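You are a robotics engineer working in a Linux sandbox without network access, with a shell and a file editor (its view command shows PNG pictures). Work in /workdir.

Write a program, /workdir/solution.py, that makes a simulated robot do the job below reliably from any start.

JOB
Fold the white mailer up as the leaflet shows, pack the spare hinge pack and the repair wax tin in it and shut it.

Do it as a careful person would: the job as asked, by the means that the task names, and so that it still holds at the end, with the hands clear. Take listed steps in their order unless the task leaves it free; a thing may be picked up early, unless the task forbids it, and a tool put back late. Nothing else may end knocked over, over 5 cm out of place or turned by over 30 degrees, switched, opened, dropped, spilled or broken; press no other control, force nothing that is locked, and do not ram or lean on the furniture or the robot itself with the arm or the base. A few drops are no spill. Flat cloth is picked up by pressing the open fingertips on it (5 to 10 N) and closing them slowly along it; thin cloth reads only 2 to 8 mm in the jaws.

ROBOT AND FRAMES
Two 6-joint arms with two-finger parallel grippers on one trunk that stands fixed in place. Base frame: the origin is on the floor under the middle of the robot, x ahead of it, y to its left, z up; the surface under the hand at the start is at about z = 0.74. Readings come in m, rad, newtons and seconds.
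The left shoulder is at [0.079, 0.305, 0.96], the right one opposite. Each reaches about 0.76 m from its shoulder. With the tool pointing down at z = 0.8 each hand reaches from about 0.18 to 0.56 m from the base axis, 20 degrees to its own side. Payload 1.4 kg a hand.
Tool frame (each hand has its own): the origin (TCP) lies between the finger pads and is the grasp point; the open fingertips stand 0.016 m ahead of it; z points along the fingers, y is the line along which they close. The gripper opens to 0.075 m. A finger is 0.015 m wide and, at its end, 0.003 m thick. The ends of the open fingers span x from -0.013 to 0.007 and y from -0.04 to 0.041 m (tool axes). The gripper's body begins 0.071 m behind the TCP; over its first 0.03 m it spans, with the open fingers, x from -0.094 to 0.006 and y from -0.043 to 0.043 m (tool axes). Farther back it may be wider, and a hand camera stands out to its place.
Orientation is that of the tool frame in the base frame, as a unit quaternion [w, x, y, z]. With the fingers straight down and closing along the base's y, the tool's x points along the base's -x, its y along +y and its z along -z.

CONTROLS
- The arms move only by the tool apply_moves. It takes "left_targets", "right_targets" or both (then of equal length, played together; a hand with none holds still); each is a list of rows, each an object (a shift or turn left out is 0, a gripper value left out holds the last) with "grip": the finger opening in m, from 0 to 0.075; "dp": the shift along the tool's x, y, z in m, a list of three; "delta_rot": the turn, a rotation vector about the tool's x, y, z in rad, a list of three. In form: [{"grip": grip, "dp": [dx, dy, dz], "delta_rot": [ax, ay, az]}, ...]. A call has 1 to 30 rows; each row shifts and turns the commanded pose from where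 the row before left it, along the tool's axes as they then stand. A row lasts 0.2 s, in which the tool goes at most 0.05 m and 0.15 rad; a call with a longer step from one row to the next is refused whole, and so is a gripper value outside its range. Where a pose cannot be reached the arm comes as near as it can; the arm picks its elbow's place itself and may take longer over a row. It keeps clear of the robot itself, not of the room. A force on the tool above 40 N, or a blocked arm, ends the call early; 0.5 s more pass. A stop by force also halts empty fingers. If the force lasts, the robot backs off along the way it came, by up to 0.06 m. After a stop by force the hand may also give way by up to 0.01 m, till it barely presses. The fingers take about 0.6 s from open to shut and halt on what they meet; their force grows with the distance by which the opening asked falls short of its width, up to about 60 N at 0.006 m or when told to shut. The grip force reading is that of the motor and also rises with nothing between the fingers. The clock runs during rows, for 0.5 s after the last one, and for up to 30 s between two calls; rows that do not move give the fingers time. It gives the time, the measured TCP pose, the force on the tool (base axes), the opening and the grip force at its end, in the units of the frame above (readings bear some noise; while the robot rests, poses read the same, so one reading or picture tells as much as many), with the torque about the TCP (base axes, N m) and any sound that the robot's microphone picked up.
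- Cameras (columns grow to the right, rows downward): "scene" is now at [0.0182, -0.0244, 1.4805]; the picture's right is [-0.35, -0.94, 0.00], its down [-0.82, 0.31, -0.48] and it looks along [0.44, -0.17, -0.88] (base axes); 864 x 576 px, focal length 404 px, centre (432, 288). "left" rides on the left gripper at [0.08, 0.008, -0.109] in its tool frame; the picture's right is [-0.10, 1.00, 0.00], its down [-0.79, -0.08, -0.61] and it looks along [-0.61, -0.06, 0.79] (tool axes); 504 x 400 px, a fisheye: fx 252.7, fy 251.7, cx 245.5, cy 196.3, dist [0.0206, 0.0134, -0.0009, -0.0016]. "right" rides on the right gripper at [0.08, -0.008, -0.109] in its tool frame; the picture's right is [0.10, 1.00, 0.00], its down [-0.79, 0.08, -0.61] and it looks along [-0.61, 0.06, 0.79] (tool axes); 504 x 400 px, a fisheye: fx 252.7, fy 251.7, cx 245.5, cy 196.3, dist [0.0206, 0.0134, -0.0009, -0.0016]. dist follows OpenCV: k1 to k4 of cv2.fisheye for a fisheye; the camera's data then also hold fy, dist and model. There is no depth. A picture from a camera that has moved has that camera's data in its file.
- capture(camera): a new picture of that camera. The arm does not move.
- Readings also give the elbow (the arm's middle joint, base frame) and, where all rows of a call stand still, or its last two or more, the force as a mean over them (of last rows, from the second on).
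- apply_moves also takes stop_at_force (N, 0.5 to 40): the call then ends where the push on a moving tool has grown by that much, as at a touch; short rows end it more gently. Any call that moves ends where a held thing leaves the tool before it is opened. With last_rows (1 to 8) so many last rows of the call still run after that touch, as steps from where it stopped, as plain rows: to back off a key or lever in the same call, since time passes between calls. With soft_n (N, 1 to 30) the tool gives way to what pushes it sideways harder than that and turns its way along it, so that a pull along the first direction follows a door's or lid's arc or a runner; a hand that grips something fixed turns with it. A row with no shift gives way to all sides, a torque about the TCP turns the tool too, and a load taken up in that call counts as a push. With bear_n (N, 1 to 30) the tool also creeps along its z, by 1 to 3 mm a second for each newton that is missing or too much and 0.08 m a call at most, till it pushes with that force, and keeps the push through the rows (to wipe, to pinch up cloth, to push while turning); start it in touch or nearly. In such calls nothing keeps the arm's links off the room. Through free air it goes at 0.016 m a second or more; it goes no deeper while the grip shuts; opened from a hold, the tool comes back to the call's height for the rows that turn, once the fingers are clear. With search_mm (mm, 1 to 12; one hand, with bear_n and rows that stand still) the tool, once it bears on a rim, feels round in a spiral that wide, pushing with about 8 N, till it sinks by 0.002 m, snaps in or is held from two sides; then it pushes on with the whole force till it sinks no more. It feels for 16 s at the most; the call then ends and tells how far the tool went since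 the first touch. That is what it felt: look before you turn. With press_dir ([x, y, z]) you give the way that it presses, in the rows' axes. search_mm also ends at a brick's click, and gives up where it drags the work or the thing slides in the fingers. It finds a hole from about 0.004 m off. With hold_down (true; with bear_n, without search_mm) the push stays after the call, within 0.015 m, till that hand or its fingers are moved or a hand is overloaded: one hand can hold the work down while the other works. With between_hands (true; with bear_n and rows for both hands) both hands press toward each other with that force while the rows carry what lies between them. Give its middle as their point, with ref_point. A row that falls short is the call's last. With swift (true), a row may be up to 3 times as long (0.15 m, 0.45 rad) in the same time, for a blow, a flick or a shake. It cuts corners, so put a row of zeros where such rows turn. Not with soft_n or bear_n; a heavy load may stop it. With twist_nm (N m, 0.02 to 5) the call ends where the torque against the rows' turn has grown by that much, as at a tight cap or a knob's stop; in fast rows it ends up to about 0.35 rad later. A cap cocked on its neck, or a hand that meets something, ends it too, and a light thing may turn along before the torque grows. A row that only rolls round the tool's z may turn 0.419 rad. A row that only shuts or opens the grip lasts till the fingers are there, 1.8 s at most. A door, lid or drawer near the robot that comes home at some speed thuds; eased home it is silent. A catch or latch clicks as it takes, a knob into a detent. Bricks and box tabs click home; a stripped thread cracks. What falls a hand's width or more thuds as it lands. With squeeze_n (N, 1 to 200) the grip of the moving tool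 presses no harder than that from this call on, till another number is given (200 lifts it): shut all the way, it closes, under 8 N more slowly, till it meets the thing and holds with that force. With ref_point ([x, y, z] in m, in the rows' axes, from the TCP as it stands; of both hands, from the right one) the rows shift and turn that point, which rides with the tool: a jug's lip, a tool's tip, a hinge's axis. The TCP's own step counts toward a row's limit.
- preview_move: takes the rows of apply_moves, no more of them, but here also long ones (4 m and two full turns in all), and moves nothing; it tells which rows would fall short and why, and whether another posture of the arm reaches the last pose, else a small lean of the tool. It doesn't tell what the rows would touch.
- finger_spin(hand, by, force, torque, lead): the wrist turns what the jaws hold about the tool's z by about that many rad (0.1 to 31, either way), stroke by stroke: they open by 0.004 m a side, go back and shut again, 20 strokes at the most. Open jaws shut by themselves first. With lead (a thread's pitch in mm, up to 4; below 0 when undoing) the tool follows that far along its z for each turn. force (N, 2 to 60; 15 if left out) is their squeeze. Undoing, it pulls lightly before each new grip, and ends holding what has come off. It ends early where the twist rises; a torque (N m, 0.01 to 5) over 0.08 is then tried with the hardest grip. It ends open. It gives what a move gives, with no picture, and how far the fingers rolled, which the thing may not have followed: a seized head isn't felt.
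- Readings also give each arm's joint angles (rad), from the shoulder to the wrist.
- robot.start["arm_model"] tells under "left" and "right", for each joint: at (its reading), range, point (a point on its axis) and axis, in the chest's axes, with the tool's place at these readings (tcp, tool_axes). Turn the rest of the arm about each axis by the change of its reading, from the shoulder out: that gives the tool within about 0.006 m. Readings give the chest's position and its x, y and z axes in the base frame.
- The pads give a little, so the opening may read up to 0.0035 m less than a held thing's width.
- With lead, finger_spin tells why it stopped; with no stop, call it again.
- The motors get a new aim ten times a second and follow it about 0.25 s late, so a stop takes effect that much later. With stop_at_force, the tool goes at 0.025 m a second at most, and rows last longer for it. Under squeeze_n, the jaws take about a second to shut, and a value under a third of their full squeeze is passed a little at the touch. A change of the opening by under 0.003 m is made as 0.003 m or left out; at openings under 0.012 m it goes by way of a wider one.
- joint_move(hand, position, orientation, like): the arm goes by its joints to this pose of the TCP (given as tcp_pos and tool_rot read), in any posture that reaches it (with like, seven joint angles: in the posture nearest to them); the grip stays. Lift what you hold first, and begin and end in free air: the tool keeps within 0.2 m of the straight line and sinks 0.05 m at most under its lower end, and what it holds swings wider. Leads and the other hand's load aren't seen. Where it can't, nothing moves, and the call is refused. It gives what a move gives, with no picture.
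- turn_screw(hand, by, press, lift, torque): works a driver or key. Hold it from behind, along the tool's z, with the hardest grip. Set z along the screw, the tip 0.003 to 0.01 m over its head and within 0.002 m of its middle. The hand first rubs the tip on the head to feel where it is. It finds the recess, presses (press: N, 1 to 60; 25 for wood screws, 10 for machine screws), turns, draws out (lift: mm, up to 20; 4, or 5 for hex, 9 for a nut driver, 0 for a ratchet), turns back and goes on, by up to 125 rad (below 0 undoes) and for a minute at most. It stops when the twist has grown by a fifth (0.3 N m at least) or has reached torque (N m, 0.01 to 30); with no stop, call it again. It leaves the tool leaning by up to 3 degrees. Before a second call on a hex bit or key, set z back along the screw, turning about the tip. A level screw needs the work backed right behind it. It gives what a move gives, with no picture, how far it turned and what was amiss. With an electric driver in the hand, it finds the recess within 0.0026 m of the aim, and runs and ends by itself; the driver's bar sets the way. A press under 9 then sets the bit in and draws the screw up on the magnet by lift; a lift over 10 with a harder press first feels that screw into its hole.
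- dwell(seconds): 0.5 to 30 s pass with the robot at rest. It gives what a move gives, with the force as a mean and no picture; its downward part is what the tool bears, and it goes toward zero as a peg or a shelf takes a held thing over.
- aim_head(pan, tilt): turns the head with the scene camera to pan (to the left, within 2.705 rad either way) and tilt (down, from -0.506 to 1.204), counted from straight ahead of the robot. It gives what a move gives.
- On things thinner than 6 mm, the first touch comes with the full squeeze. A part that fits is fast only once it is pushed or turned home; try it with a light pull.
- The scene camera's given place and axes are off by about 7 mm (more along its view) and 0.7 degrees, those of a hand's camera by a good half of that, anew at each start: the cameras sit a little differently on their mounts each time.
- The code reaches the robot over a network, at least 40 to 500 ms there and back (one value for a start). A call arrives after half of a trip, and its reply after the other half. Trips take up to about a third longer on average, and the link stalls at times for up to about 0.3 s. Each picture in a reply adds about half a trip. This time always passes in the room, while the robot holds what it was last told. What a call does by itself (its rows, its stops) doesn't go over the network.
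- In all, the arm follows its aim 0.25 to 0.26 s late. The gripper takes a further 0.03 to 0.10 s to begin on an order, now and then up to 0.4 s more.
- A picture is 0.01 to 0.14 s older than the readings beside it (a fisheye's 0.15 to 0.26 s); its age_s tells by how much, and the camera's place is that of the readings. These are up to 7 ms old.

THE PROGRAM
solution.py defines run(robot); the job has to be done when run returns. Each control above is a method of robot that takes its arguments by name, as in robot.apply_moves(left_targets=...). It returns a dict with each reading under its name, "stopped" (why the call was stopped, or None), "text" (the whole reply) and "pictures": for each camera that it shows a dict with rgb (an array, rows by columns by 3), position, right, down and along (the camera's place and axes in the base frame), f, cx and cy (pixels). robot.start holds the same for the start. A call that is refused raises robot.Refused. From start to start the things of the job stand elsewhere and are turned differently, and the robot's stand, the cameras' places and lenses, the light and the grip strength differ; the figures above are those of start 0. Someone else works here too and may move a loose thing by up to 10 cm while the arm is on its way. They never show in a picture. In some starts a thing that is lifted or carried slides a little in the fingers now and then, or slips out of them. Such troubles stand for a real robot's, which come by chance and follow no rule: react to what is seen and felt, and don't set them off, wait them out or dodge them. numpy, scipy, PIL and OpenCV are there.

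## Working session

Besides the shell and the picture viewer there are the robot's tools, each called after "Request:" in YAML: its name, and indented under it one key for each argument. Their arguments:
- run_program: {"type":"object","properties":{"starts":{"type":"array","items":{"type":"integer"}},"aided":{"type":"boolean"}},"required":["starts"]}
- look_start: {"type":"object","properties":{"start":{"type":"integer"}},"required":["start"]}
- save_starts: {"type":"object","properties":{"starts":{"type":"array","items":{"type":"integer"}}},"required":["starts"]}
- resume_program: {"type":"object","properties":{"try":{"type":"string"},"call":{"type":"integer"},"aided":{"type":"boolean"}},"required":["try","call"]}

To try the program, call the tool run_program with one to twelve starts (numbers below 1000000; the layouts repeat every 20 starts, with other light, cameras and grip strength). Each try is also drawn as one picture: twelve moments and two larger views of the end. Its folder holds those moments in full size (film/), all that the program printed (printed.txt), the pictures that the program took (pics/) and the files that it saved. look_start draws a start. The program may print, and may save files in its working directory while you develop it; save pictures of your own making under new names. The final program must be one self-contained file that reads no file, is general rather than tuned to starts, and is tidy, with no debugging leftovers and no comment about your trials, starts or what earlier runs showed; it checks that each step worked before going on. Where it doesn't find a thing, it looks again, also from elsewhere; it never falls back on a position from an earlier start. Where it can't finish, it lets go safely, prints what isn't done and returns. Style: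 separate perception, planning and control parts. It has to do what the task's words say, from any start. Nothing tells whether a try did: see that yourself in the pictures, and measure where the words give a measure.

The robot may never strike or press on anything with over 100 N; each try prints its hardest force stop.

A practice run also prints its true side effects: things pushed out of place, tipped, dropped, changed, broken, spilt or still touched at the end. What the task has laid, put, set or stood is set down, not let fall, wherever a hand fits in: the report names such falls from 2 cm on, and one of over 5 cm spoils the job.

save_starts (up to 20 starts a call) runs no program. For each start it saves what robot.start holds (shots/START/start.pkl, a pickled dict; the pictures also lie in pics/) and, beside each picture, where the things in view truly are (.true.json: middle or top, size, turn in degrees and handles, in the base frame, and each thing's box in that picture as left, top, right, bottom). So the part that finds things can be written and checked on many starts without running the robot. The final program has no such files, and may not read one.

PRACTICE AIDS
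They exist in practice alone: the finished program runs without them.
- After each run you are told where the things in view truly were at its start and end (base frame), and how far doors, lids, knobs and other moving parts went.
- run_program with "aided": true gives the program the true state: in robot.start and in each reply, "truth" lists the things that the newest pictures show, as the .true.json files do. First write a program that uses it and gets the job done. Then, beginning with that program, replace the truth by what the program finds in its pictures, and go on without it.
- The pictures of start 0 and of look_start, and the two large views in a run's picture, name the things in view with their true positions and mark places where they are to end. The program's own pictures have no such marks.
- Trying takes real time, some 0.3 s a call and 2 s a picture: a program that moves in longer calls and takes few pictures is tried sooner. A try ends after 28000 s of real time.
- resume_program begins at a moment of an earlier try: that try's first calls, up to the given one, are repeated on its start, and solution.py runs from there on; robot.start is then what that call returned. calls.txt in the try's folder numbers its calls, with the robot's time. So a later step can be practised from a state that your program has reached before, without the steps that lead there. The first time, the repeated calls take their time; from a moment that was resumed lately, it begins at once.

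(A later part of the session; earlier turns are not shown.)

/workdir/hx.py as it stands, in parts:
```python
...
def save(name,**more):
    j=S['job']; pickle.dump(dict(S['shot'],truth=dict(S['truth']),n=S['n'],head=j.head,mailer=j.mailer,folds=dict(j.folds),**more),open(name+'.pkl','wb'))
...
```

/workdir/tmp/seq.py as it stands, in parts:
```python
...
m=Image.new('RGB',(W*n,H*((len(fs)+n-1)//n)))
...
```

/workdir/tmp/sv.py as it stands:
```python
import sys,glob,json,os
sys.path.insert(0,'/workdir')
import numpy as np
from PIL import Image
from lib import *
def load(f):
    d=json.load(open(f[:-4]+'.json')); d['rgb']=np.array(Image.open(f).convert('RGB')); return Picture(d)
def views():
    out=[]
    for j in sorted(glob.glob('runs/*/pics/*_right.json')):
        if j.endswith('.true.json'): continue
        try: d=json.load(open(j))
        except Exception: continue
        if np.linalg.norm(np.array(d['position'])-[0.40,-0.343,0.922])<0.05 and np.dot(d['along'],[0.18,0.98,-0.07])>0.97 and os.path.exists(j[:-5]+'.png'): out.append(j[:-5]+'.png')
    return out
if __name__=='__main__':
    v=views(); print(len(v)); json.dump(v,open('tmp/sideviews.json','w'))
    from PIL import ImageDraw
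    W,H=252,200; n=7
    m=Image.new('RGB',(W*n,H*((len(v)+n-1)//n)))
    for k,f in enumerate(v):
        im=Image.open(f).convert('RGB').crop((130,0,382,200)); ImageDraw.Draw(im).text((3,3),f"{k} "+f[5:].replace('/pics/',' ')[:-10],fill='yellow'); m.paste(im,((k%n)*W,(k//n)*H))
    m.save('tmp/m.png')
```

```bash
cd /workdir && cat src/e_control.py; cat hx.py
```

```text
# ------------------------------------------------------------------- control

STIFFNESS = np.array([80, 80, 80, 10, 10, 10.0])
DROOP = np.array([0, -5, -3, -1, 0, 0]) * 1e-3
FRICTION = np.array([5.3, 4.5, 11, 17.5, 19, 15]) * 1e-3
FRICTION_PER_LOAD = np.array([0, 6.0, 3.0, 5.0, 0, 0]) * 1e-3
LONGEST_ROW = (0.048, 0.145)


@dataclass
class Aim:
    """Where the tool's point 'at' truly is to be, and with what force it is to push there.

    A free aim is reached by turning the joints evenly, any other one along a straight line.
    With 'effort' the hand pushes up to that much harder (N) where something holds it back.
    """
    point: np.ndarray
    rotation: np.ndarray
    at: np.ndarray = field(default_factory=TIP.copy)
    push: np.ndarray = field(default_factory=lambda: np.zeros(3))
    grip: float = None
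    free: bool = False
    effort: float = 0

    @property
    def tool(self):
        return pose(self.rotation, self.point - self.rotation @ self.at)

    def moved(self, shift, **changes):
        return replace(self, point=self.point + shift, **changes)


@dataclass
class Move:
    """A stretch of one hand's way, with what must be true at its end.

    pace is the longest step of one row; jaws is the range of the opening; slack is the greatest miss.
    """
    aims: list
    pace: float = 0.01
    wait: int = 1
    settle: bool = False
    squeeze: float = 200
    carrying: bool = False
    jaws: tuple = (-1, 1)
    slack: float = np.inf


class Hand:
    """Turns aims into commands for one soft arm, leading each joint by its friction and its load."""

    def __init__(self, name, reading):
        self.name, self.arm = name, Arm(name)
        self.read(reading)
        self.at, self.grip = TIP, self.width
        self.start_afresh()

    def start_afresh(self):
        """Take the measured pose as the commanded one, as the robot does after a stop."""
        self.command = self.arm.tool(self.q)
        self.goal, self.turning_point = self.q.copy(), self.q.copy()
        self.ways, self.trim, self.load, self.push = np.zeros(6), np.zeros(6), np.zeros(6), np.zeros(3)

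    def read(self, reading):
        rotation = from_quaternion(reading[self.name + "_tool_rot"])
        self.q = self.arm.joints(pose(rotation, reading[self.name + "_tcp_pos"]))
        self.width, self.joint_angles = reading[self.name + "_width"], list(reading[self.name + "_joint angles"])

    def tool(self):
        return self.arm.true_tool(self.q, self.ways)

    def tip(self):
        return carry(self.tool(), self.at)

    def here(self):
        return Aim(self.tip(), self.arm.true_tool(self.goal)[:3, :3], self.at)

    def miss(self):
        """How far the working point is from where it was sent."""
        return self.tip() - carry(self.arm.true_tool(self.goal), self.at)

    def readings_for(self, aim):
        """Joint readings for an aim; the tool leans a little where the wrist is at its limit."""
        across = unit(np.cross(aim.point - self.arm.shoulder, UP)) * np.sign(self.arm.joints(aim.tool)[3])
        for lean in np.arange(0, 0.25, 0.01):
            q = self.arm.readings_for(replace(aim, rotation=turn(across * lean) @ aim.rotation).tool, 0.04)
            if q is not None:
                return q
        raise Trouble(f"the {self.name} hand can't reach {np.round(aim.point, 3)}")

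    def rows_needed(self, aim, pace):
        way = np.linalg.norm(aim.point - carry(self.arm.true_tool(self.goal), aim.at))
        swing = np.abs(self.readings_for(aim) - self.goal).max()
        squeeze = 0 if aim.grip is None else abs(aim.grip - self.grip)
        push = np.linalg.norm(aim.push - self.push)
        rows = max((way + 0.002 * push) / pace, swing / min(0.12, 6 * pace), squeeze / (2 * pace), push / 4, 0.5)
        return int(np.ceil(rows))

    def friction(self, q):
        return FRICTION + BACKLASH + FRICTION_PER_LOAD * np.abs(self.arm.weight_torques(q))

    def lead(self, q):
        """The command that brings the joints to readings q."""
        moved = np.abs(q - self.turning_point) > 0.0015
        self.ways = np.where(moved, np.sign(q - self.turning_point), self.ways)
        self.turning_point = np.where(moved, q, self.turning_point)
        pushing = self.load + self.arm.levers(q, self.at) @ self.push / STIFFNESS
        ahead = q + DROOP + self.trim + self.friction(q) * self.ways + pushing
        return self.arm.tool(np.clip(ahead, JOINT_LOW + 0.005, JOINT_HIGH - 0.005))

    def commands(self, aim, count):
        """(commanded pose, grip) for each of count steps to the aim."""
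        first, last = self.goal, self.readings_for(aim)
        start = self.arm.true_tool(first)
        origin, spin = carry(start, aim.at), turn_vector(start[:3, :3].T @ aim.rotation)
        push, load, grip, steps = self.push, self.load, self.grip, []
        self.at = aim.at
        for u in np.arange(1, count + 1) / count:
            if aim.free:
                q = first + (last - first) * u
                self.trim = self.trim * (1 - u)
            else:
                between = replace(aim, point=origin + (aim.point - origin) * u, rotation=start[:3, :3] @ turn(spin * u))
                q = self.readings_for(between)
            self.push = push + (aim.push - push) * u
            self.load = load if aim.effort else load * (1 - u)
            self.grip = grip if aim.grip is None else grip + (aim.grip - grip) * u
            steps.append((self.lead(q), self.grip))
        self.goal = last
        return steps

    def take_up_load(self, before, limit):
        """From how the joints came from 'before' toward their goal, add the load that they met, up to limit (N)."""
        went = np.where(np.abs(self.q - before) > 0.002, np.sign(self.q - before), 0)
        short = self.goal + BACKLASH * self.ways - self.q
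        sliding = short + self.friction(self.q) * (self.ways - went)
        self.load = self.load + np.where(went != 0, sliding, np.where(np.sign(short) == self.ways, short, 0))
        levers = self.arm.levers(self.goal, self.at)
        force = np.linalg.solve(levers.T @ (levers / STIFFNESS[:, None]), levers.T @ self.load)
        self.load = self.load * min(1, limit / (np.linalg.norm(force) + 1e-9))
        self.ways, self.turning_point = np.where(went != 0, went, self.ways), self.q.copy()

    def correction(self):
        """A command that takes out what the joints still miss."""
        short = self.goal + BACKLASH * self.ways - self.q
        wrong = np.abs(short) > 0.002
        self.trim = self.trim + np.where(wrong & (np.sign(short) == self.ways), short, 0)
        self.ways = np.where(wrong, np.sign(short), self.ways)
        self.turning_point = self.goal.copy()
        return self.lead(self.goal), self.grip


class Body:
    """Both hands and the head."""

    def __init__(self, robot):
        self.robot = robot
        self.hands = {name: Hand(name, robot.start) for name in SIDES}
        self.clicks = 0

    def call(self, control, **arguments):
        try:
            reply = getattr(self.robot, control)(**arguments)
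        except self.robot.Refused as refusal:
            raise Trouble(f"{control} was refused: {refusal}") from refusal
        if "left_tcp_pos" in reply:
            for hand in self.hands.values():
                hand.read(reply)
            self.clicks += sum(line.count("click") for line in re.findall(r"heard.*", reply["text"]))
        return reply

    def picture(self, camera):
        return Picture(self.call("capture", camera=camera)["pictures"][camera])

    def move(self, paths, pace=0.02, wait=0, **options):
        """Take each hand named in paths through its aims; pace is the longest step of one row."""
        paths = {name: path if isinstance(path, list) else [path] for name, path in paths.items()}
        steps = {name: [] for name in paths}
        for i in range(max(map(len, paths.values()))):
            aims = {name: path[min(i, len(path) - 1)] for name, path in paths.items()}
            count = max(self.hands[name].rows_needed(aim, pace) for name, aim in aims.items())
            for name, aim in aims.items():
                steps[name] += self.hands[name].commands(aim, count)
        self.send({name: s + s[-1:] * wait for name, s in steps.items()}, **options)

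    def play(self, name, moves):
        hand = self.hands[name]
        for move in moves:
            if move.aims[0].effort:
                for aim in move.aims:
                    self.labour(name, aim)
            else:
                self.move({name: move.aims}, move.pace, move.wait, carrying=move.carrying, squeeze_n=move.squeeze)
            if move.settle:
                self.settle(name)
            if not move.jaws[0] <= hand.width <= move.jaws[1]:
                raise Trouble(f"the {name} hand's jaws stand at {hand.width * 1000:.1f} mm")
            if np.linalg.norm(hand.miss()) > move.slack:
                raise Trouble(f"the {name} hand is held back by {np.linalg.norm(hand.miss()) * 1000:.0f} mm")

    def labour(self, name, aim):
        """Take a hand to its aim against a load that isn't known."""
        hand = self.hands[name]
        for _ in range(3):
            before = hand.q
            self.move({name: aim}, pace=0.008, wait=1)
            hand.take_up_load(before, aim.effort)
            if np.linalg.norm(hand.miss()) < 0.004:
                break

    def settle(self, name):
        """Bring a hand that hangs in free air exactly to its aim."""
        hand = self.hands[name]
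        for _ in range(3):
            if np.linalg.norm(hand.miss()) > 0.002:
                self.send({name: [hand.correction()] * 2})

    def anchor(self, name):
        """Rows are relative, so give a hand in free air its commanded pose outright."""
        hand = self.hands[name]
        self.call("joint_move", hand=name, position=hand.command[:3, 3].tolist(),
                  orientation=to_quaternion(hand.command[:3, :3]).tolist(), like=hand.joint_angles)

    def rows(self, steps):
        """Cut the way through the commanded poses into rows that the robot takes."""
        rows, now = [], {name: self.hands[name].command for name in steps}
        for together in zip(*steps.values()):
            ways = {name: difference(now[name], tool) for name, (tool, _) in zip(steps, together)}
            lengths = [np.linalg.norm(way.reshape(2, 3), axis=1) / LONGEST_ROW for way in ways.values()]
            parts = 1 + int(np.max(lengths))
            rows += [{name: (now[name] @ nudge(ways[name] * (k + 1) / parts), grip)
                      for name, (_, grip) in zip(steps, together)} for k in range(parts)]
            now = {name: rows[-1][name][0] for name in steps}
        return rows

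    def send(self, steps, carrying=False, **options):
        """Play the commanded poses. Card that slides out of the jaws doesn't end the move, unless it is carried."""
        rows = self.rows(steps)
        while rows:
            targets = {name + "_targets": [] for name in steps}
            for row in rows[:30]:
                for name, (tool, grip) in row.items():
                    step = difference(self.hands[name].command, tool)
                    self.hands[name].command = tool
                    targets[name + "_targets"].append({"dp": step[:3].tolist(), "delta_rot": step[3:].tolist(),
                                                       "grip": float(np.clip(grip, 0, 0.075))})
            reply = self.call("apply_moves", **targets, **options)
            slipped = re.search(r"row (\d+).*left the tool", reply["stopped"] or "")
            if slipped and not carrying:
                for name in steps:
                    self.hands[name].command = self.hands[name].arm.tool(self.hands[name].q)
                rows = self.rows({name: [row[name] for row in rows[int(slipped[1]) - 1:]] for name in steps})
            elif reply["stopped"] or "out of reach" in reply["text"]:
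                for name in steps:
                    self.hands[name].start_afresh()
                    if not reply["stopped"]:
                        self.anchor(name)
                raise Trouble(f"a move was cut short: {reply['stopped'] or 'out of reach'}")
            else:
                rows = rows[30:]


"""dev harness: truth, logs, checkpoints"""
import pickle, sys, traceback, time, os
import lib
from lib import *
np.set_printoptions(precision=3,suppress=True,linewidth=220)
S=dict(n=0,truth={},job=None,stage=0,film=False,t=0)
TRUE={'front':'front wall','back':'back wall','lid':'lid','tuck':'tuck flap'}
for s in SIDES: TRUE.update({f'{s}_{a}':f'{s} {b}' for a,b in (('front_ear','front ear'),('back_ear','back ear'),('outer','outer wall'),('top','wall top'),('inner','inner wall'),('wing','lid wing'))})
ABB={n:(''.join(w[0] for w in n.split('_')) if '_' in n else n[0].upper()) for n in PANELS}; ABB['base']='O'
def tr(*a):
    with open('trace.txt','a') as f: print(*a,file=f)
def say(*a): print(*a); tr(*a)
_call=Body.call
def call(self,control,**kw):
    try: r=_call(self,control,**kw)
    finally: S['n']+=1
    if control=='capture':
        S['truth'].update({t['name'].replace('white mailer ',''):dict(t,n=S['n']) for t in r.get('truth',[])}); S['shot']=r['pictures'][kw['camera']]
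    if 'left_tcp_pos' in r:
        S['last']=r; S['t']=r.get('time_s',0)
        for l in r['text'].split('\n'):
            if l.strip() and not l.startswith(('time_s','left_','right_','chest','head pan','left joints allow','right joints allow','stops so far')): say('  !',S['n'],l[:200])
    return r
Body.call=call
def save(name,**more):
    j=S['job']; pickle.dump(dict(S['shot'],truth=dict(S['truth']),n=S['n'],head=j.head,mailer=j.mailer,folds=dict(j.folds),**more),open(name+'.pkl','wb'))
def fresh(): return {k:S['truth'][v]['now'] for k,v in TRUE.items() if v in S['truth'] and S['truth'][v]['n']>=S['n']-1}
def where():
    m=S['truth'].get('white mailer')
    return f"@{m['centre'][0]*1000:.0f},{m['centre'][1]*1000:.0f},{m['centre'][2]*1000:.0f},{m['yaw']:.0f}"+(f" tilt{m['tilt']}" if m.get('tilt') else '') if m else ''
_observe=Job.observe
def observe(self,*guesses,**changed):
    before=dict(self.folds); place=self.mailer; t=time.process_time(); r=_observe(self,*guesses,**changed); T=fresh()
    save('o%04d'%S['n'],before=before,place=place,changed=changed,guesses=guesses,locked=list(self.locked),blind=np.packbits(self.blind))
    show=[k for k,a in self.folds.items() if k in changed or abs(a-T.get(k,a))>4 or abs(a-before[k])>3]
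    m=S['truth'].get('white mailer'); p=self.mailer
    say(f"   see {p[0,3]*1000:.0f},{p[1,3]*1000:.0f},{np.degrees(yaw_of(p)):.0f}"+(f"({(p[0,3]-m['centre'][0])*1000:.0f},{(p[1,3]-m['centre'][1])*1000:.0f},{np.degrees(yaw_of(p))-m['yaw']:.0f})" if m else ''),'m0',
        ' '.join(f"{ABB[k]}{self.folds[k]:.0f}"+(f"({T[k]:.0f})" if k in T and abs(T[k]-self.folds[k])>1.5 else '' if k in T else '?') for k in show))
    return r
Job.observe=observe
_lid=Job.observe_lid
def observe_lid(self):
    _lid(self); save('s%04d'%S['n'],place=self.mailer,cam=S.get('cam')); say(f"   side L{self.folds['lid']:.0f} T{self.folds['tuck']:.0f}",{k:round(v) for k,v in ((k,S['truth'].get(TRUE[k],{}).get('now',-1)) for k in ('lid','tuck'))})
Job.observe_lid=observe_lid
_from=Job.look_from
def look_from(self,name):
    p=_from(self,name); S['cam']=p.place; return p
Job.look_from=look_from
def ckpt(job):
    r=job.body.robot; job.body.robot=None; pickle.dump((job,S['n'],S['truth'],S['stage']),open(f"ck{S['n']}.pkl",'wb')); job.body.robot=r
_work=Job.work
def work(self,*steps):
    main=[s for s in steps if not s[1].__name__.startswith(('hold','tip_box'))] or steps
    ckpt(self); say(S['n'],main[0][0][0],main[0][1].__name__,*[a for a in main[0][2:] if isinstance(a,(str,int))]); return _work(self,*steps)
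Job.work=work
_pack=Job.pack
def pack(self,thing):
    ckpt(self); say(S['n'],'pack',thing.hand)
    try: _pack(self,thing)
    finally:
        t=S['truth'].get(thing.name)
        if t: say('   at',np.round(Site(self.mailer).local(np.array(t['centre']))),t['yaw'],t.get('tilt'))
Job.pack=pack
def state(job,h):
    hand=job.hands[h]; R=job.mailer[:3,:3].T; i=lambda v:','.join(str(int(round(x))) for x in v); site=Site(job.mailer,h)
    J=hand.arm.levers(hand.goal,hand.at); load=np.linalg.solve(J.T@(J/STIFFNESS[:,None]),J.T@hand.load)
    return f"{h[0]}[{i(site.local(hand.tip()))}] m[{i(R@hand.miss()*1000*site.mirror)}] P[{i(R@(hand.push+load)*site.mirror)}] F[{i(R@S['last'][h+'_wrist_force']*site.mirror)}] w{hand.width*1000:.1f} g{S['last'][h+'_gripper_force']:.0f}"
def snap(job):
    if not S['film']: return ''
    job.body.picture('scene'); save('f%04d'%S['n']); return ' '.join(f'{ABB[k]}{a:.0f}' for k,a in fresh().items() if abs(a-job.folds[k])>2.5)+' '+where()
_play=Body.play
def play(self,name,moves):
    for i,m in enumerate(moves):
        try: _play(self,name,[m])
        finally:
            if S['job'].mailer is not None and not m.aims[0].effort: tr('     ',S['n'],f'm{i}',state(S['job'],name),snap(S['job']) if S['job'].blind is not None else '')
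Body.play=play
_labour=Body.labour
def labour(self,name,aim):
    _labour(self,name,aim); tr('       ',S['n'],state(S['job'],name),snap(S['job']))
Body.labour=labour
_back=Job.back_off
def back_off(self,name):
    _back(self,name)
    if S['film']: tr('      back',S['n'],state(self,name),snap(self))
Job.back_off=back_off
def load(robot,run,n):
    job,S['n'],S['truth'],S['stage']=pickle.load(open(f'/workdir/runs/{run}/ck{n}.pkl','rb')); job.body.robot=robot; S['job']=job; return job
def new(robot):
    S['job']=Job(robot); return S['job']
def stages(job,first=None,last=99):
    first=S['stage'] if first is None else first
    for i,(name,stage) in enumerate(job.stages()):
        if first<=i<=last: S['stage']=i; stage()
    say('END',S['n'],f"t{S['t']:.0f}",' '.join(f'{ABB[k]}{a:.0f}' for k,a in fresh().items()),where())
def guard(f):
    def run(robot):
        try: f(robot)
        except Trouble as e: say('TROUBLE',S['n'],e)
        except Exception: print(traceback.format_exc(chain=False)[-700:])
        print(' '*3000)
    return run
```

```bash
cd /workdir && ls runs/092_start110 runs/092_start110/film; cat tmp/seq.py; cat > tmp/ends.py <<'E'
import sys,glob
from PIL import Image, ImageDraw
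run=sys.argv[1]; starts=list(map(int,sys.argv[2:]))
W,H=378,300
cols=5; rows=(len(starts)+cols-1)//cols
M=Image.new('RGB',(cols*W,rows*2*H))
for i,s in enumerate(starts):
    d=f'/workdir/runs/{run}_start{s}/pics/'
    r=sorted(glob.glob(d+'*_right.png'))[-1]; c=sorted(glob.glob(d+'*_scene.png'))[-1]
    a=Image.open(r).convert('RGB').resize((W,H)); b=Image.open(c).convert('RGB').crop((282,130,582,368)).resize((W,H))
    ImageDraw.Draw(a).text((5,5),str(s),fill=(255,255,0))
    M.paste(a,((i%cols)*W,(i//cols)*2*H)); M.paste(b,((i%cols)*W,(i//cols)*2*H+H))
M.save('/workdir/tmp/m.png')
E
python tmp/ends.py 092 110 111 112 113 114 115 116 117 118 119
```

```text
runs/092_start110:
calls.txt
film
film.png
pics
printed.txt
solution.py

runs/092_start110/film:
00_0s.png
01_94s.png
02_195s.png
03_456s.png
04_641s.png
05_843s.png
06_1013s.png
07_1128s.png
08_1282s.png
09_1364s.png
10_1511s.png
11_1703s.png
import sys,glob,os,json
import numpy as np
from PIL import Image, ImageDraw
sys.path.insert(0,'/workdir/tmp')
from sv import load
d=sys.argv[1]; first=int(sys.argv[2]) if len(sys.argv)>2 else 0; last=int(sys.argv[3]) if len(sys.argv)>3 else 9999
fs=sorted(glob.glob(f'runs/{d}/pics/*_scene.png'),key=lambda f:int(os.path.basename(f).split('_')[0]))
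fs=[f for f in fs if first<=int(os.path.basename(f).split('_')[0])<=last]
W,H=260,200;n=7
m=Image.new('RGB',(W*n,H*((len(fs)+n-1)//n)))
for k,f in enumerate(fs):
    p=load(f); c=p.pixels(np.array([0.42,0,0.77])); s=p.focal[0]/404
    im=Image.fromarray(p.rgb).crop((c[0]-130*s,c[1]-100*s,c[0]+130*s,c[1]+100*s)).resize((W,H),Image.LANCZOS)
    ImageDraw.Draw(im).text((3,3),os.path.basename(f)[:-10],fill='yellow'); m.paste(im,((k%n)*W,(k//n)*H))
m.save('tmp/m.png'); print(len(fs))
```

View /workdir/tmp/m.png

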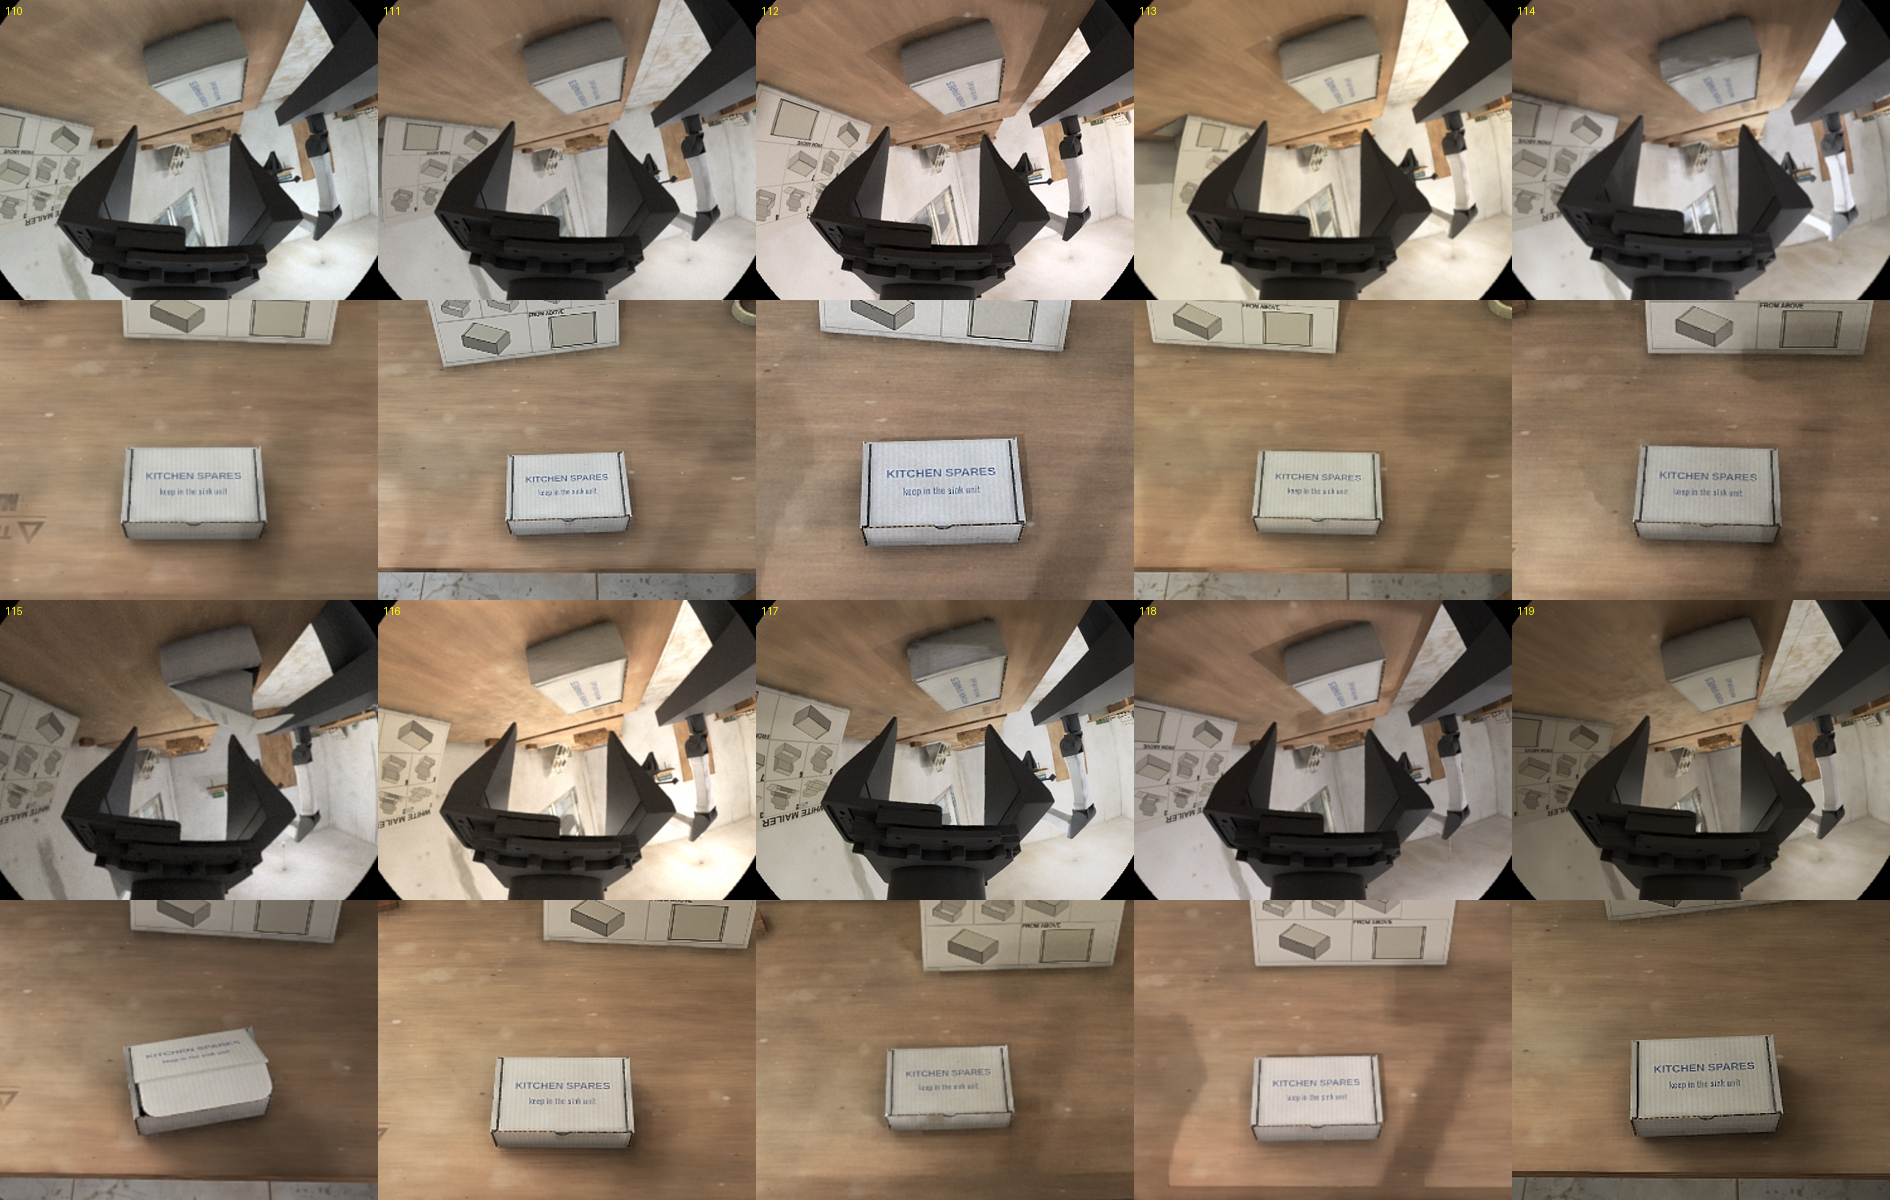

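```bash
cd /workdir; sed -n '722,790p' runs/092_start115/calls.txt | cut -c1-160; cat runs/092_start115/printed.txt; cat runs/096_start115/solution.py; cat runs/094_start115/trace.txt
```

```text
722 1784.6 s apply_moves
723 1785.8 s joint_move
724 1786.2 s capture
725 1791.0 s apply_moves
726 1793.5 s apply_moves
727 1795.7 s apply_moves
728 1797.7 s apply_moves
729 1799.2 s apply_moves
730 1800.8 s apply_moves
731 1804.0 s apply_moves
732 1808.4 s apply_moves
733 1811.8 s apply_moves
734 1813.2 s apply_moves
735 1814.6 s apply_moves
736 1817.2 s apply_moves
737 1819.9 s apply_moves
738 1821.8 s apply_moves
739 1823.3 s apply_moves
740 1824.7 s apply_moves
741 1826.9 s apply_moves
742 1828.2 s apply_moves
743 1829.5 s apply_moves
744 1831.5 s apply_moves
745 1832.8 s apply_moves
746 1834.2 s apply_moves
747 1836.1 s apply_moves
748 1837.5 s apply_moves
749 1838.8 s apply_moves
750 1840.7 s apply_moves
751 1842.1 s apply_moves
752 1843.5 s apply_moves
753 1845.1 s apply_moves
754 1846.4 s apply_moves
755 1847.8 s apply_moves
756 1850.1 s apply_moves
757 1852.3 s apply_moves
758 1854.3 s apply_moves
759 1856.0 s apply_moves
760 1858.2 s apply_moves
761 1860.7 s apply_moves
762 1864.4 s apply_moves
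763 1867.7 s apply_moves
764 1868.8 s joint_move
765 1871.8 s apply_moves
766 1874.4 s apply_moves
767 1877.6 s apply_moves
768 1878.8 s joint_move
769 1879.2 s capture
770 1883.1 s apply_moves
771 1887.2 s apply_moves
772 1887.7 s capture
773 1892.1 s apply_moves
774 1895.6 s apply_moves
775 1898.7 s apply_moves
776 1899.8 s joint_move
777 1903.0 s apply_moves
778 1905.7 s apply_moves
779 1907.9 s apply_moves
780 1909.3 s apply_moves
781 1911.3 s apply_moves
782 1912.8 s apply_moves
783 1914.3 s apply_moves
784 1917.5 s apply_moves
785 1923.8 s apply_moves
786 1925.3 s apply_moves
787 1926.9 s apply_moves
788 1928.5 s apply_moves
789 1930.0 s apply_moves
790 1931.3 s apply_moves
the right hand is held back by 16 mm
Not done, from shutting the lid on: the lid doesn't stay shut
import sys; sys.path.insert(0,'/workdir')
from hx import *
@guard
def run(robot):
    job=load(robot,'094_start115',728); S['film']=True; S['last']=robot.start
    for h in job.hands.values(): h.read(robot.start); h.start_afresh()
    h=job.hands['right']; h.at=TIP.copy(); site=job.site('right')
    for s in (-1,1):
        at=TIP.copy(); at[1]=s*h.width/2; say('finger',site.local(carry(h.tool(),at)).round())
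    say(h.q,h.width,robot.start['right_wrist_force']); say(state(job,'left')); say(snap(job))
    job.body.picture('right'); job.body.picture('left')
    say({k:S['truth'][v]['now'] for k,v in TRUE.items() if v in S['truth'] and S['truth'][v]['n']>S['n']-3})
   see 390,1,-87(-1,4,-1) m0 T39?
{'base': 0, 'front': 91, 'back': 89, 'lid': 1, 'tuck': 39, 'right_wing': 92, 'right_front_ear': 90, 'right_back_ear': 90, 'right_outer': 90, 'right_top': 90, 'right_inner': 90, 'left_wing': 93, 'left_front_ear': 90, 'left_back_ear': 90, 'left_outer': 90, 'left_top': 90, 'left_inner': 90}
{'right_front_ear': 89.6, 'right_outer': 89.6, 'right_top': 90.4}
728 r shut_lid
      730 m0 l[135,-29,115] m[3,-8,-2] P[0,0,0] F[0,0,2] w8.8 g0 li87 @391,-3,741,-86
      733 m1 l[103,-13,75] m[0,1,0] P[0,0,0] F[1,0,3] w8.8 g0 li87 @391,-3,741,-86
      735 m2 l[103,-13,69] m[4,-1,1] P[0,0,-3] F[5,-4,7] w8.8 g0 li87 @391,-3,741,-86
      737 m3 l[103,-13,68] m[4,-1,0] P[0,0,-8] F[7,-4,13] w9.0 g0 li87 @391,-3,741,-86
      739 m4 l[105,-13,66] m[6,-1,-2] P[0,0,-16] F[7,-4,21] w9.4 g4 lt94 li86 @391,-3,741,-86
      742 m0 r[-27,84,252] m[-17,29,12] P[0,0,0] F[3,-6,-2] w72.2 g0 lt94 li86 @391,-3,741,-86
        745 r[-9,25,222] m[1,-1,-3] P[0,0,-1] F[-5,8,3] w72.2 g0 L8 T45 lt94 li86 @391,-3,741,-86
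        748 r[-9,-14,204] m[1,1,-3] P[0,-1,-1] F[1,1,4] w72.2 g0 L22 T48 lt94 li86 @391,-3,741,-86
        751 r[-11,-48,178] m[-1,0,1] P[-1,-1,-2] F[2,-1,4] w43.0 g0 L34 T54 lt94 li86 @391,-3,741,-86
        755 r[-9,-66,149] m[1,-2,-1] P[-1,3,0] F[2,-5,1] w53.7 g1 L45 T62 lt94 li86 @391,-3,741,-86
        758 r[-10,-68,130] m[0,1,0] P[-3,3,-4] F[0,2,3] w57.0 g1 L50 T75 lt94 li86 @391,-4,741,-86
        760 r[-9,-71,114] m[1,-3,0] P[-3,5,-4] F[-1,-1,4] w57.1 g3 L56 T78 lt94 li86 @391,-4,741,-86
        762 r[-9,-63,100] m[1,-1,-4] P[-3,5,-3] F[-2,0,3] w54.4 g2 L60 T94 lt94 li86 @391,-4,741,-86
        764 r[-9,-53,97] m[1,2,1] P[-3,5,-3] F[-1,-1,1] w49.0 g2 L60 T110 lt94 li86 @391,-4,741,-86
        766 r[-11,-54,89] m[-1,3,1] P[-3,4,-3] F[2,-4,5] w52.2 g0 L64 T112 lt94 li86 @391,-4,741,-86
        768 r[-11,-54,80] m[-2,3,1] P[-2,3,-2] F[3,-2,4] w55.4 g1 L67 T111 lt94 li86 @391,-4,741,-86
        771 r[-13,-57,72] m[-3,1,2] P[0,1,-1] F[-3,0,0] w58.3 g2 L70 T109 lt94 li86 @391,-4,741,-86
      773 m2 r[-8,-22,105] m[2,4,-1] P[0,0,-3] F[0,2,-1] w70.0 g1 L69 T102 lt94 li86 @391,-4,741,-86
      775 m3 r[-7,-30,86] m[2,2,-3] P[0,0,-4] F[3,-2,2] w70.0 g1 L80 T98 lt94 li86 @391,-4,741,-86
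      777 m4 r[-6,-35,68] m[4,0,-1] P[0,0,-5] F[3,-3,5] w69.9 g0 L91 T88 lt94 li86 @391,-4,741,-86
      779 m5 r[-6,-38,64] m[4,-4,-1] P[0,0,-12] F[-1,-1,18] w69.9 g0 L91 T88 lt94 li86 @391,-4,741,-86
      781 m6 r[-6,-34,67] m[3,1,2] P[0,0,0] F[2,-3,10] w69.7 g0 L91 T88 lt94 li86 @391,-4,741,-86
      back 783 r[24,-40,153] m[-3,1,3] P[0,0,0] F[0,-1,-2] w69.9 g0 L91 T88 lt94 li86 @391,-4,741,-86
      back 788 l[148,-20,142] m[-5,5,2] P[0,0,0] F[-1,-1,-3] w8.8 g0 L91 T88 lt93 li86 @391,-4,741,-86
   see 390,-0,-86(-1,4,-0) m0 L62? T108? lw88?
      795 m0 r[190,20,161] m[0,0,1] P[0,0,0] F[-1,-4,0] w72.8 g0 L91 T88 lt93 lw92 @391,-4,741,-86
      back 798 r[258,18,222] m[1,4,1] P[0,0,0] F[-3,-5,-2] w72.8 g0 T88 lt93 li86 @391,-4,741,-86
   side L93 T78 {'lid': 91, 'tuck': 88}
END 802 t1918  @391,-4,741,-86
```

```bash
cd /workdir && cp runs/096_start115/solution.py tmp/probe.py && cp tmp/probe.py solution.py && cat runs/096_start115/printed.txt | head
```

```text
finger [-14. -11. 137.]
finger [-14. -68. 130.]
[ 0.834  0.338  1.798  0.541  1.368 -0.796] 0.057 [-5.8, -2.3, 2.9]
l[108,-11,63] m[0,0,0] P[0,0,0] F[4,-3,20] w9.5 g4
L53 T65 lt94 li86 @391,-3,741,-86
{'front': 90.1, 'back': 91.0, 'lid': 53.3, 'tuck': 65.6, 'right_front_ear': 89.6, 'right_outer': 89.6, 'right_top': 90.4, 'right_inner': 89.0, 'right_wing': 90.3, 'left_outer': 90.4, 'left_top': 94.0, 'left_inner': 86.3, 'left_wing': 91.8}
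                                                                                                                                                                                                                                                                                                                                                                                                                                                                                                                                                                                                                                                                                                                                                                                                                                                                                                                                                                                                                                                                                                                                                                                                                                                                                                                                                                                                                                                                                                                                                                                                                                                                                                                                                                                                                                                                                                                                                                                                                                                                                                                                                                                                                                                                                                                                                                                                                                                                                                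                                                                                                                                                                                                                                                                                                                                                                                                                                                                                                                                                                                                                        
```

Request:
resume_program:
  try: "092_start115"
  call: 755
  aided: true

```text
start 115: the program ran to its end; ended at 1850 s after 3 calls; force stops 0; side effects: spares box flap is still touched; spares box left roll is still touched; picture: runs/097_start115/film.png
truly, at the start (base frame, m): white mailer middle [0.412, -0.143, 0.741], turned -120.0 degrees; spare hinge pack middle [0.57, 0.234, 0.75], turned -9.0 degrees; white mailer inside top [0.415, -0.145, 0.743], turned -120.0 degrees; repair wax tin middle [0.539, -0.463, 0.749], turned 162.0 degrees; white mailer right inner wall middle [0.306, -0.326, 0.741], turned to 0.0 degrees (shut 90.0, open 0.0); white mailer right wall top middle [0.324, -0.296, 0.741], turned to 0.0 degrees (shut 90.0, open 0.0); white mailer right outer wall middle [0.342, -0.265, 0.741], turned to 0.0 degrees (shut 90.0, open 0.0); white mailer right back ear middle [0.429, -0.308, 0.741], turned to 0.0 degrees (shut 90.0, open 0.0); white mailer right front ear middle [0.26, -0.211, 0.741], turned to -0.0 degrees (shut 90.0, open 0.0); white mailer right lid wing middle [0.523, -0.347, 0.741], turned to 0.0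 degrees (shut 90.0, open 0.0)
truly, at the end (base frame, m): white mailer middle [0.406, -0.003, 0.741], turned -79.0 degrees; spare hinge pack middle [0.402, 0.036, 0.753], turned 11.0 degrees; white mailer left wall top middle [0.386, 0.099, 0.806], turned to 94.1 degrees (shut 90.0, open 0.0); white mailer left lid wing middle [0.386, 0.091, 0.791], turned to 91.7 degrees (shut 90.0, open 0.0); white mailer tuck flap middle [0.33, -0.018, 0.8], turned to 62.3 degrees (shut 90.0, open 0.0); white mailer left outer wall middle [0.385, 0.103, 0.774], turned to 90.4 degrees (shut 90.0, open 0.0); white mailer left inner wall middle [0.386, 0.096, 0.774], turned to 85.3 degrees (shut 90.0, open 0.0); white mailer front wall middle [0.341, -0.016, 0.774], turned to 90.1 degrees (shut 90.0, open 0.0); white mailer lid middle [0.41, -0.003, 0.815], turned to 84.0 degrees (shut 90.0, open 0.0); white mailer right lid wing middle [0.424, -0.099, 0.791], turned to 90.3 degrees (shut 90.0, open 0.0); white mailer right wall top middle [0.426, -0.107, 0.807], turned to 90.4 degrees (shut 90.0, open 0.0); white mailer right front ear middle [0.39, -0.114, 0.773], turned to 89.6 degrees (shut 90.0, open 0.0); white mailer back wall middle [0.472, 0.01, 0.774], turned to 88.5 degrees (shut 90.0, open 0.0); white mailer right inner wall middle [0.425, -0.103, 0.774], turned to 89.0 degrees (shut 90.0, open 0.0); white mailer right outer wall middle [0.427, -0.11, 0.774], turned to 89.6 degrees (shut 90.0, open 0.0)
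truly, parts that move: white mailer right inner wall turns from 90 (shut) to 0 (open) degrees: 0 at the start, 0 to 89 on the way, 89 at the end; white mailer right wall top turns from 90 (shut) to 0 (open) degrees: 0 at the start, 0 to 90.4 on the way, 90.4 at the end; white mailer right outer wall turns from 90 (shut) to 0 (open) degrees: 0 at the start, 0 to 89.6 on the way, 89.6 at the end; white mailer right back ear turns from 90 (shut) to 0 (open) degrees: 0 at the start, 0 to 0 on the way, 0 at the end; white mailer right front ear turns from 90 (shut) to 0 (open) degrees: -0 at the start, -0 to 89.6 on the way, 89.6 at the end; white mailer right lid wing turns from 90 (shut) to 0 (open) degrees: 0 at the start, 0 to 90.3 on the way, 90.3 at the end; white mailer left wall top turns from 90 (shut) to 0 (open) degrees: 94 at the start, 94 to 94.1 on the way, 94.1 at the end; white mailer left lid wing turns from 90 (shut) to 0 (open) degrees: 91.8 at the start, 91.7 to 91.8 on the way, 91.7 at the end
```

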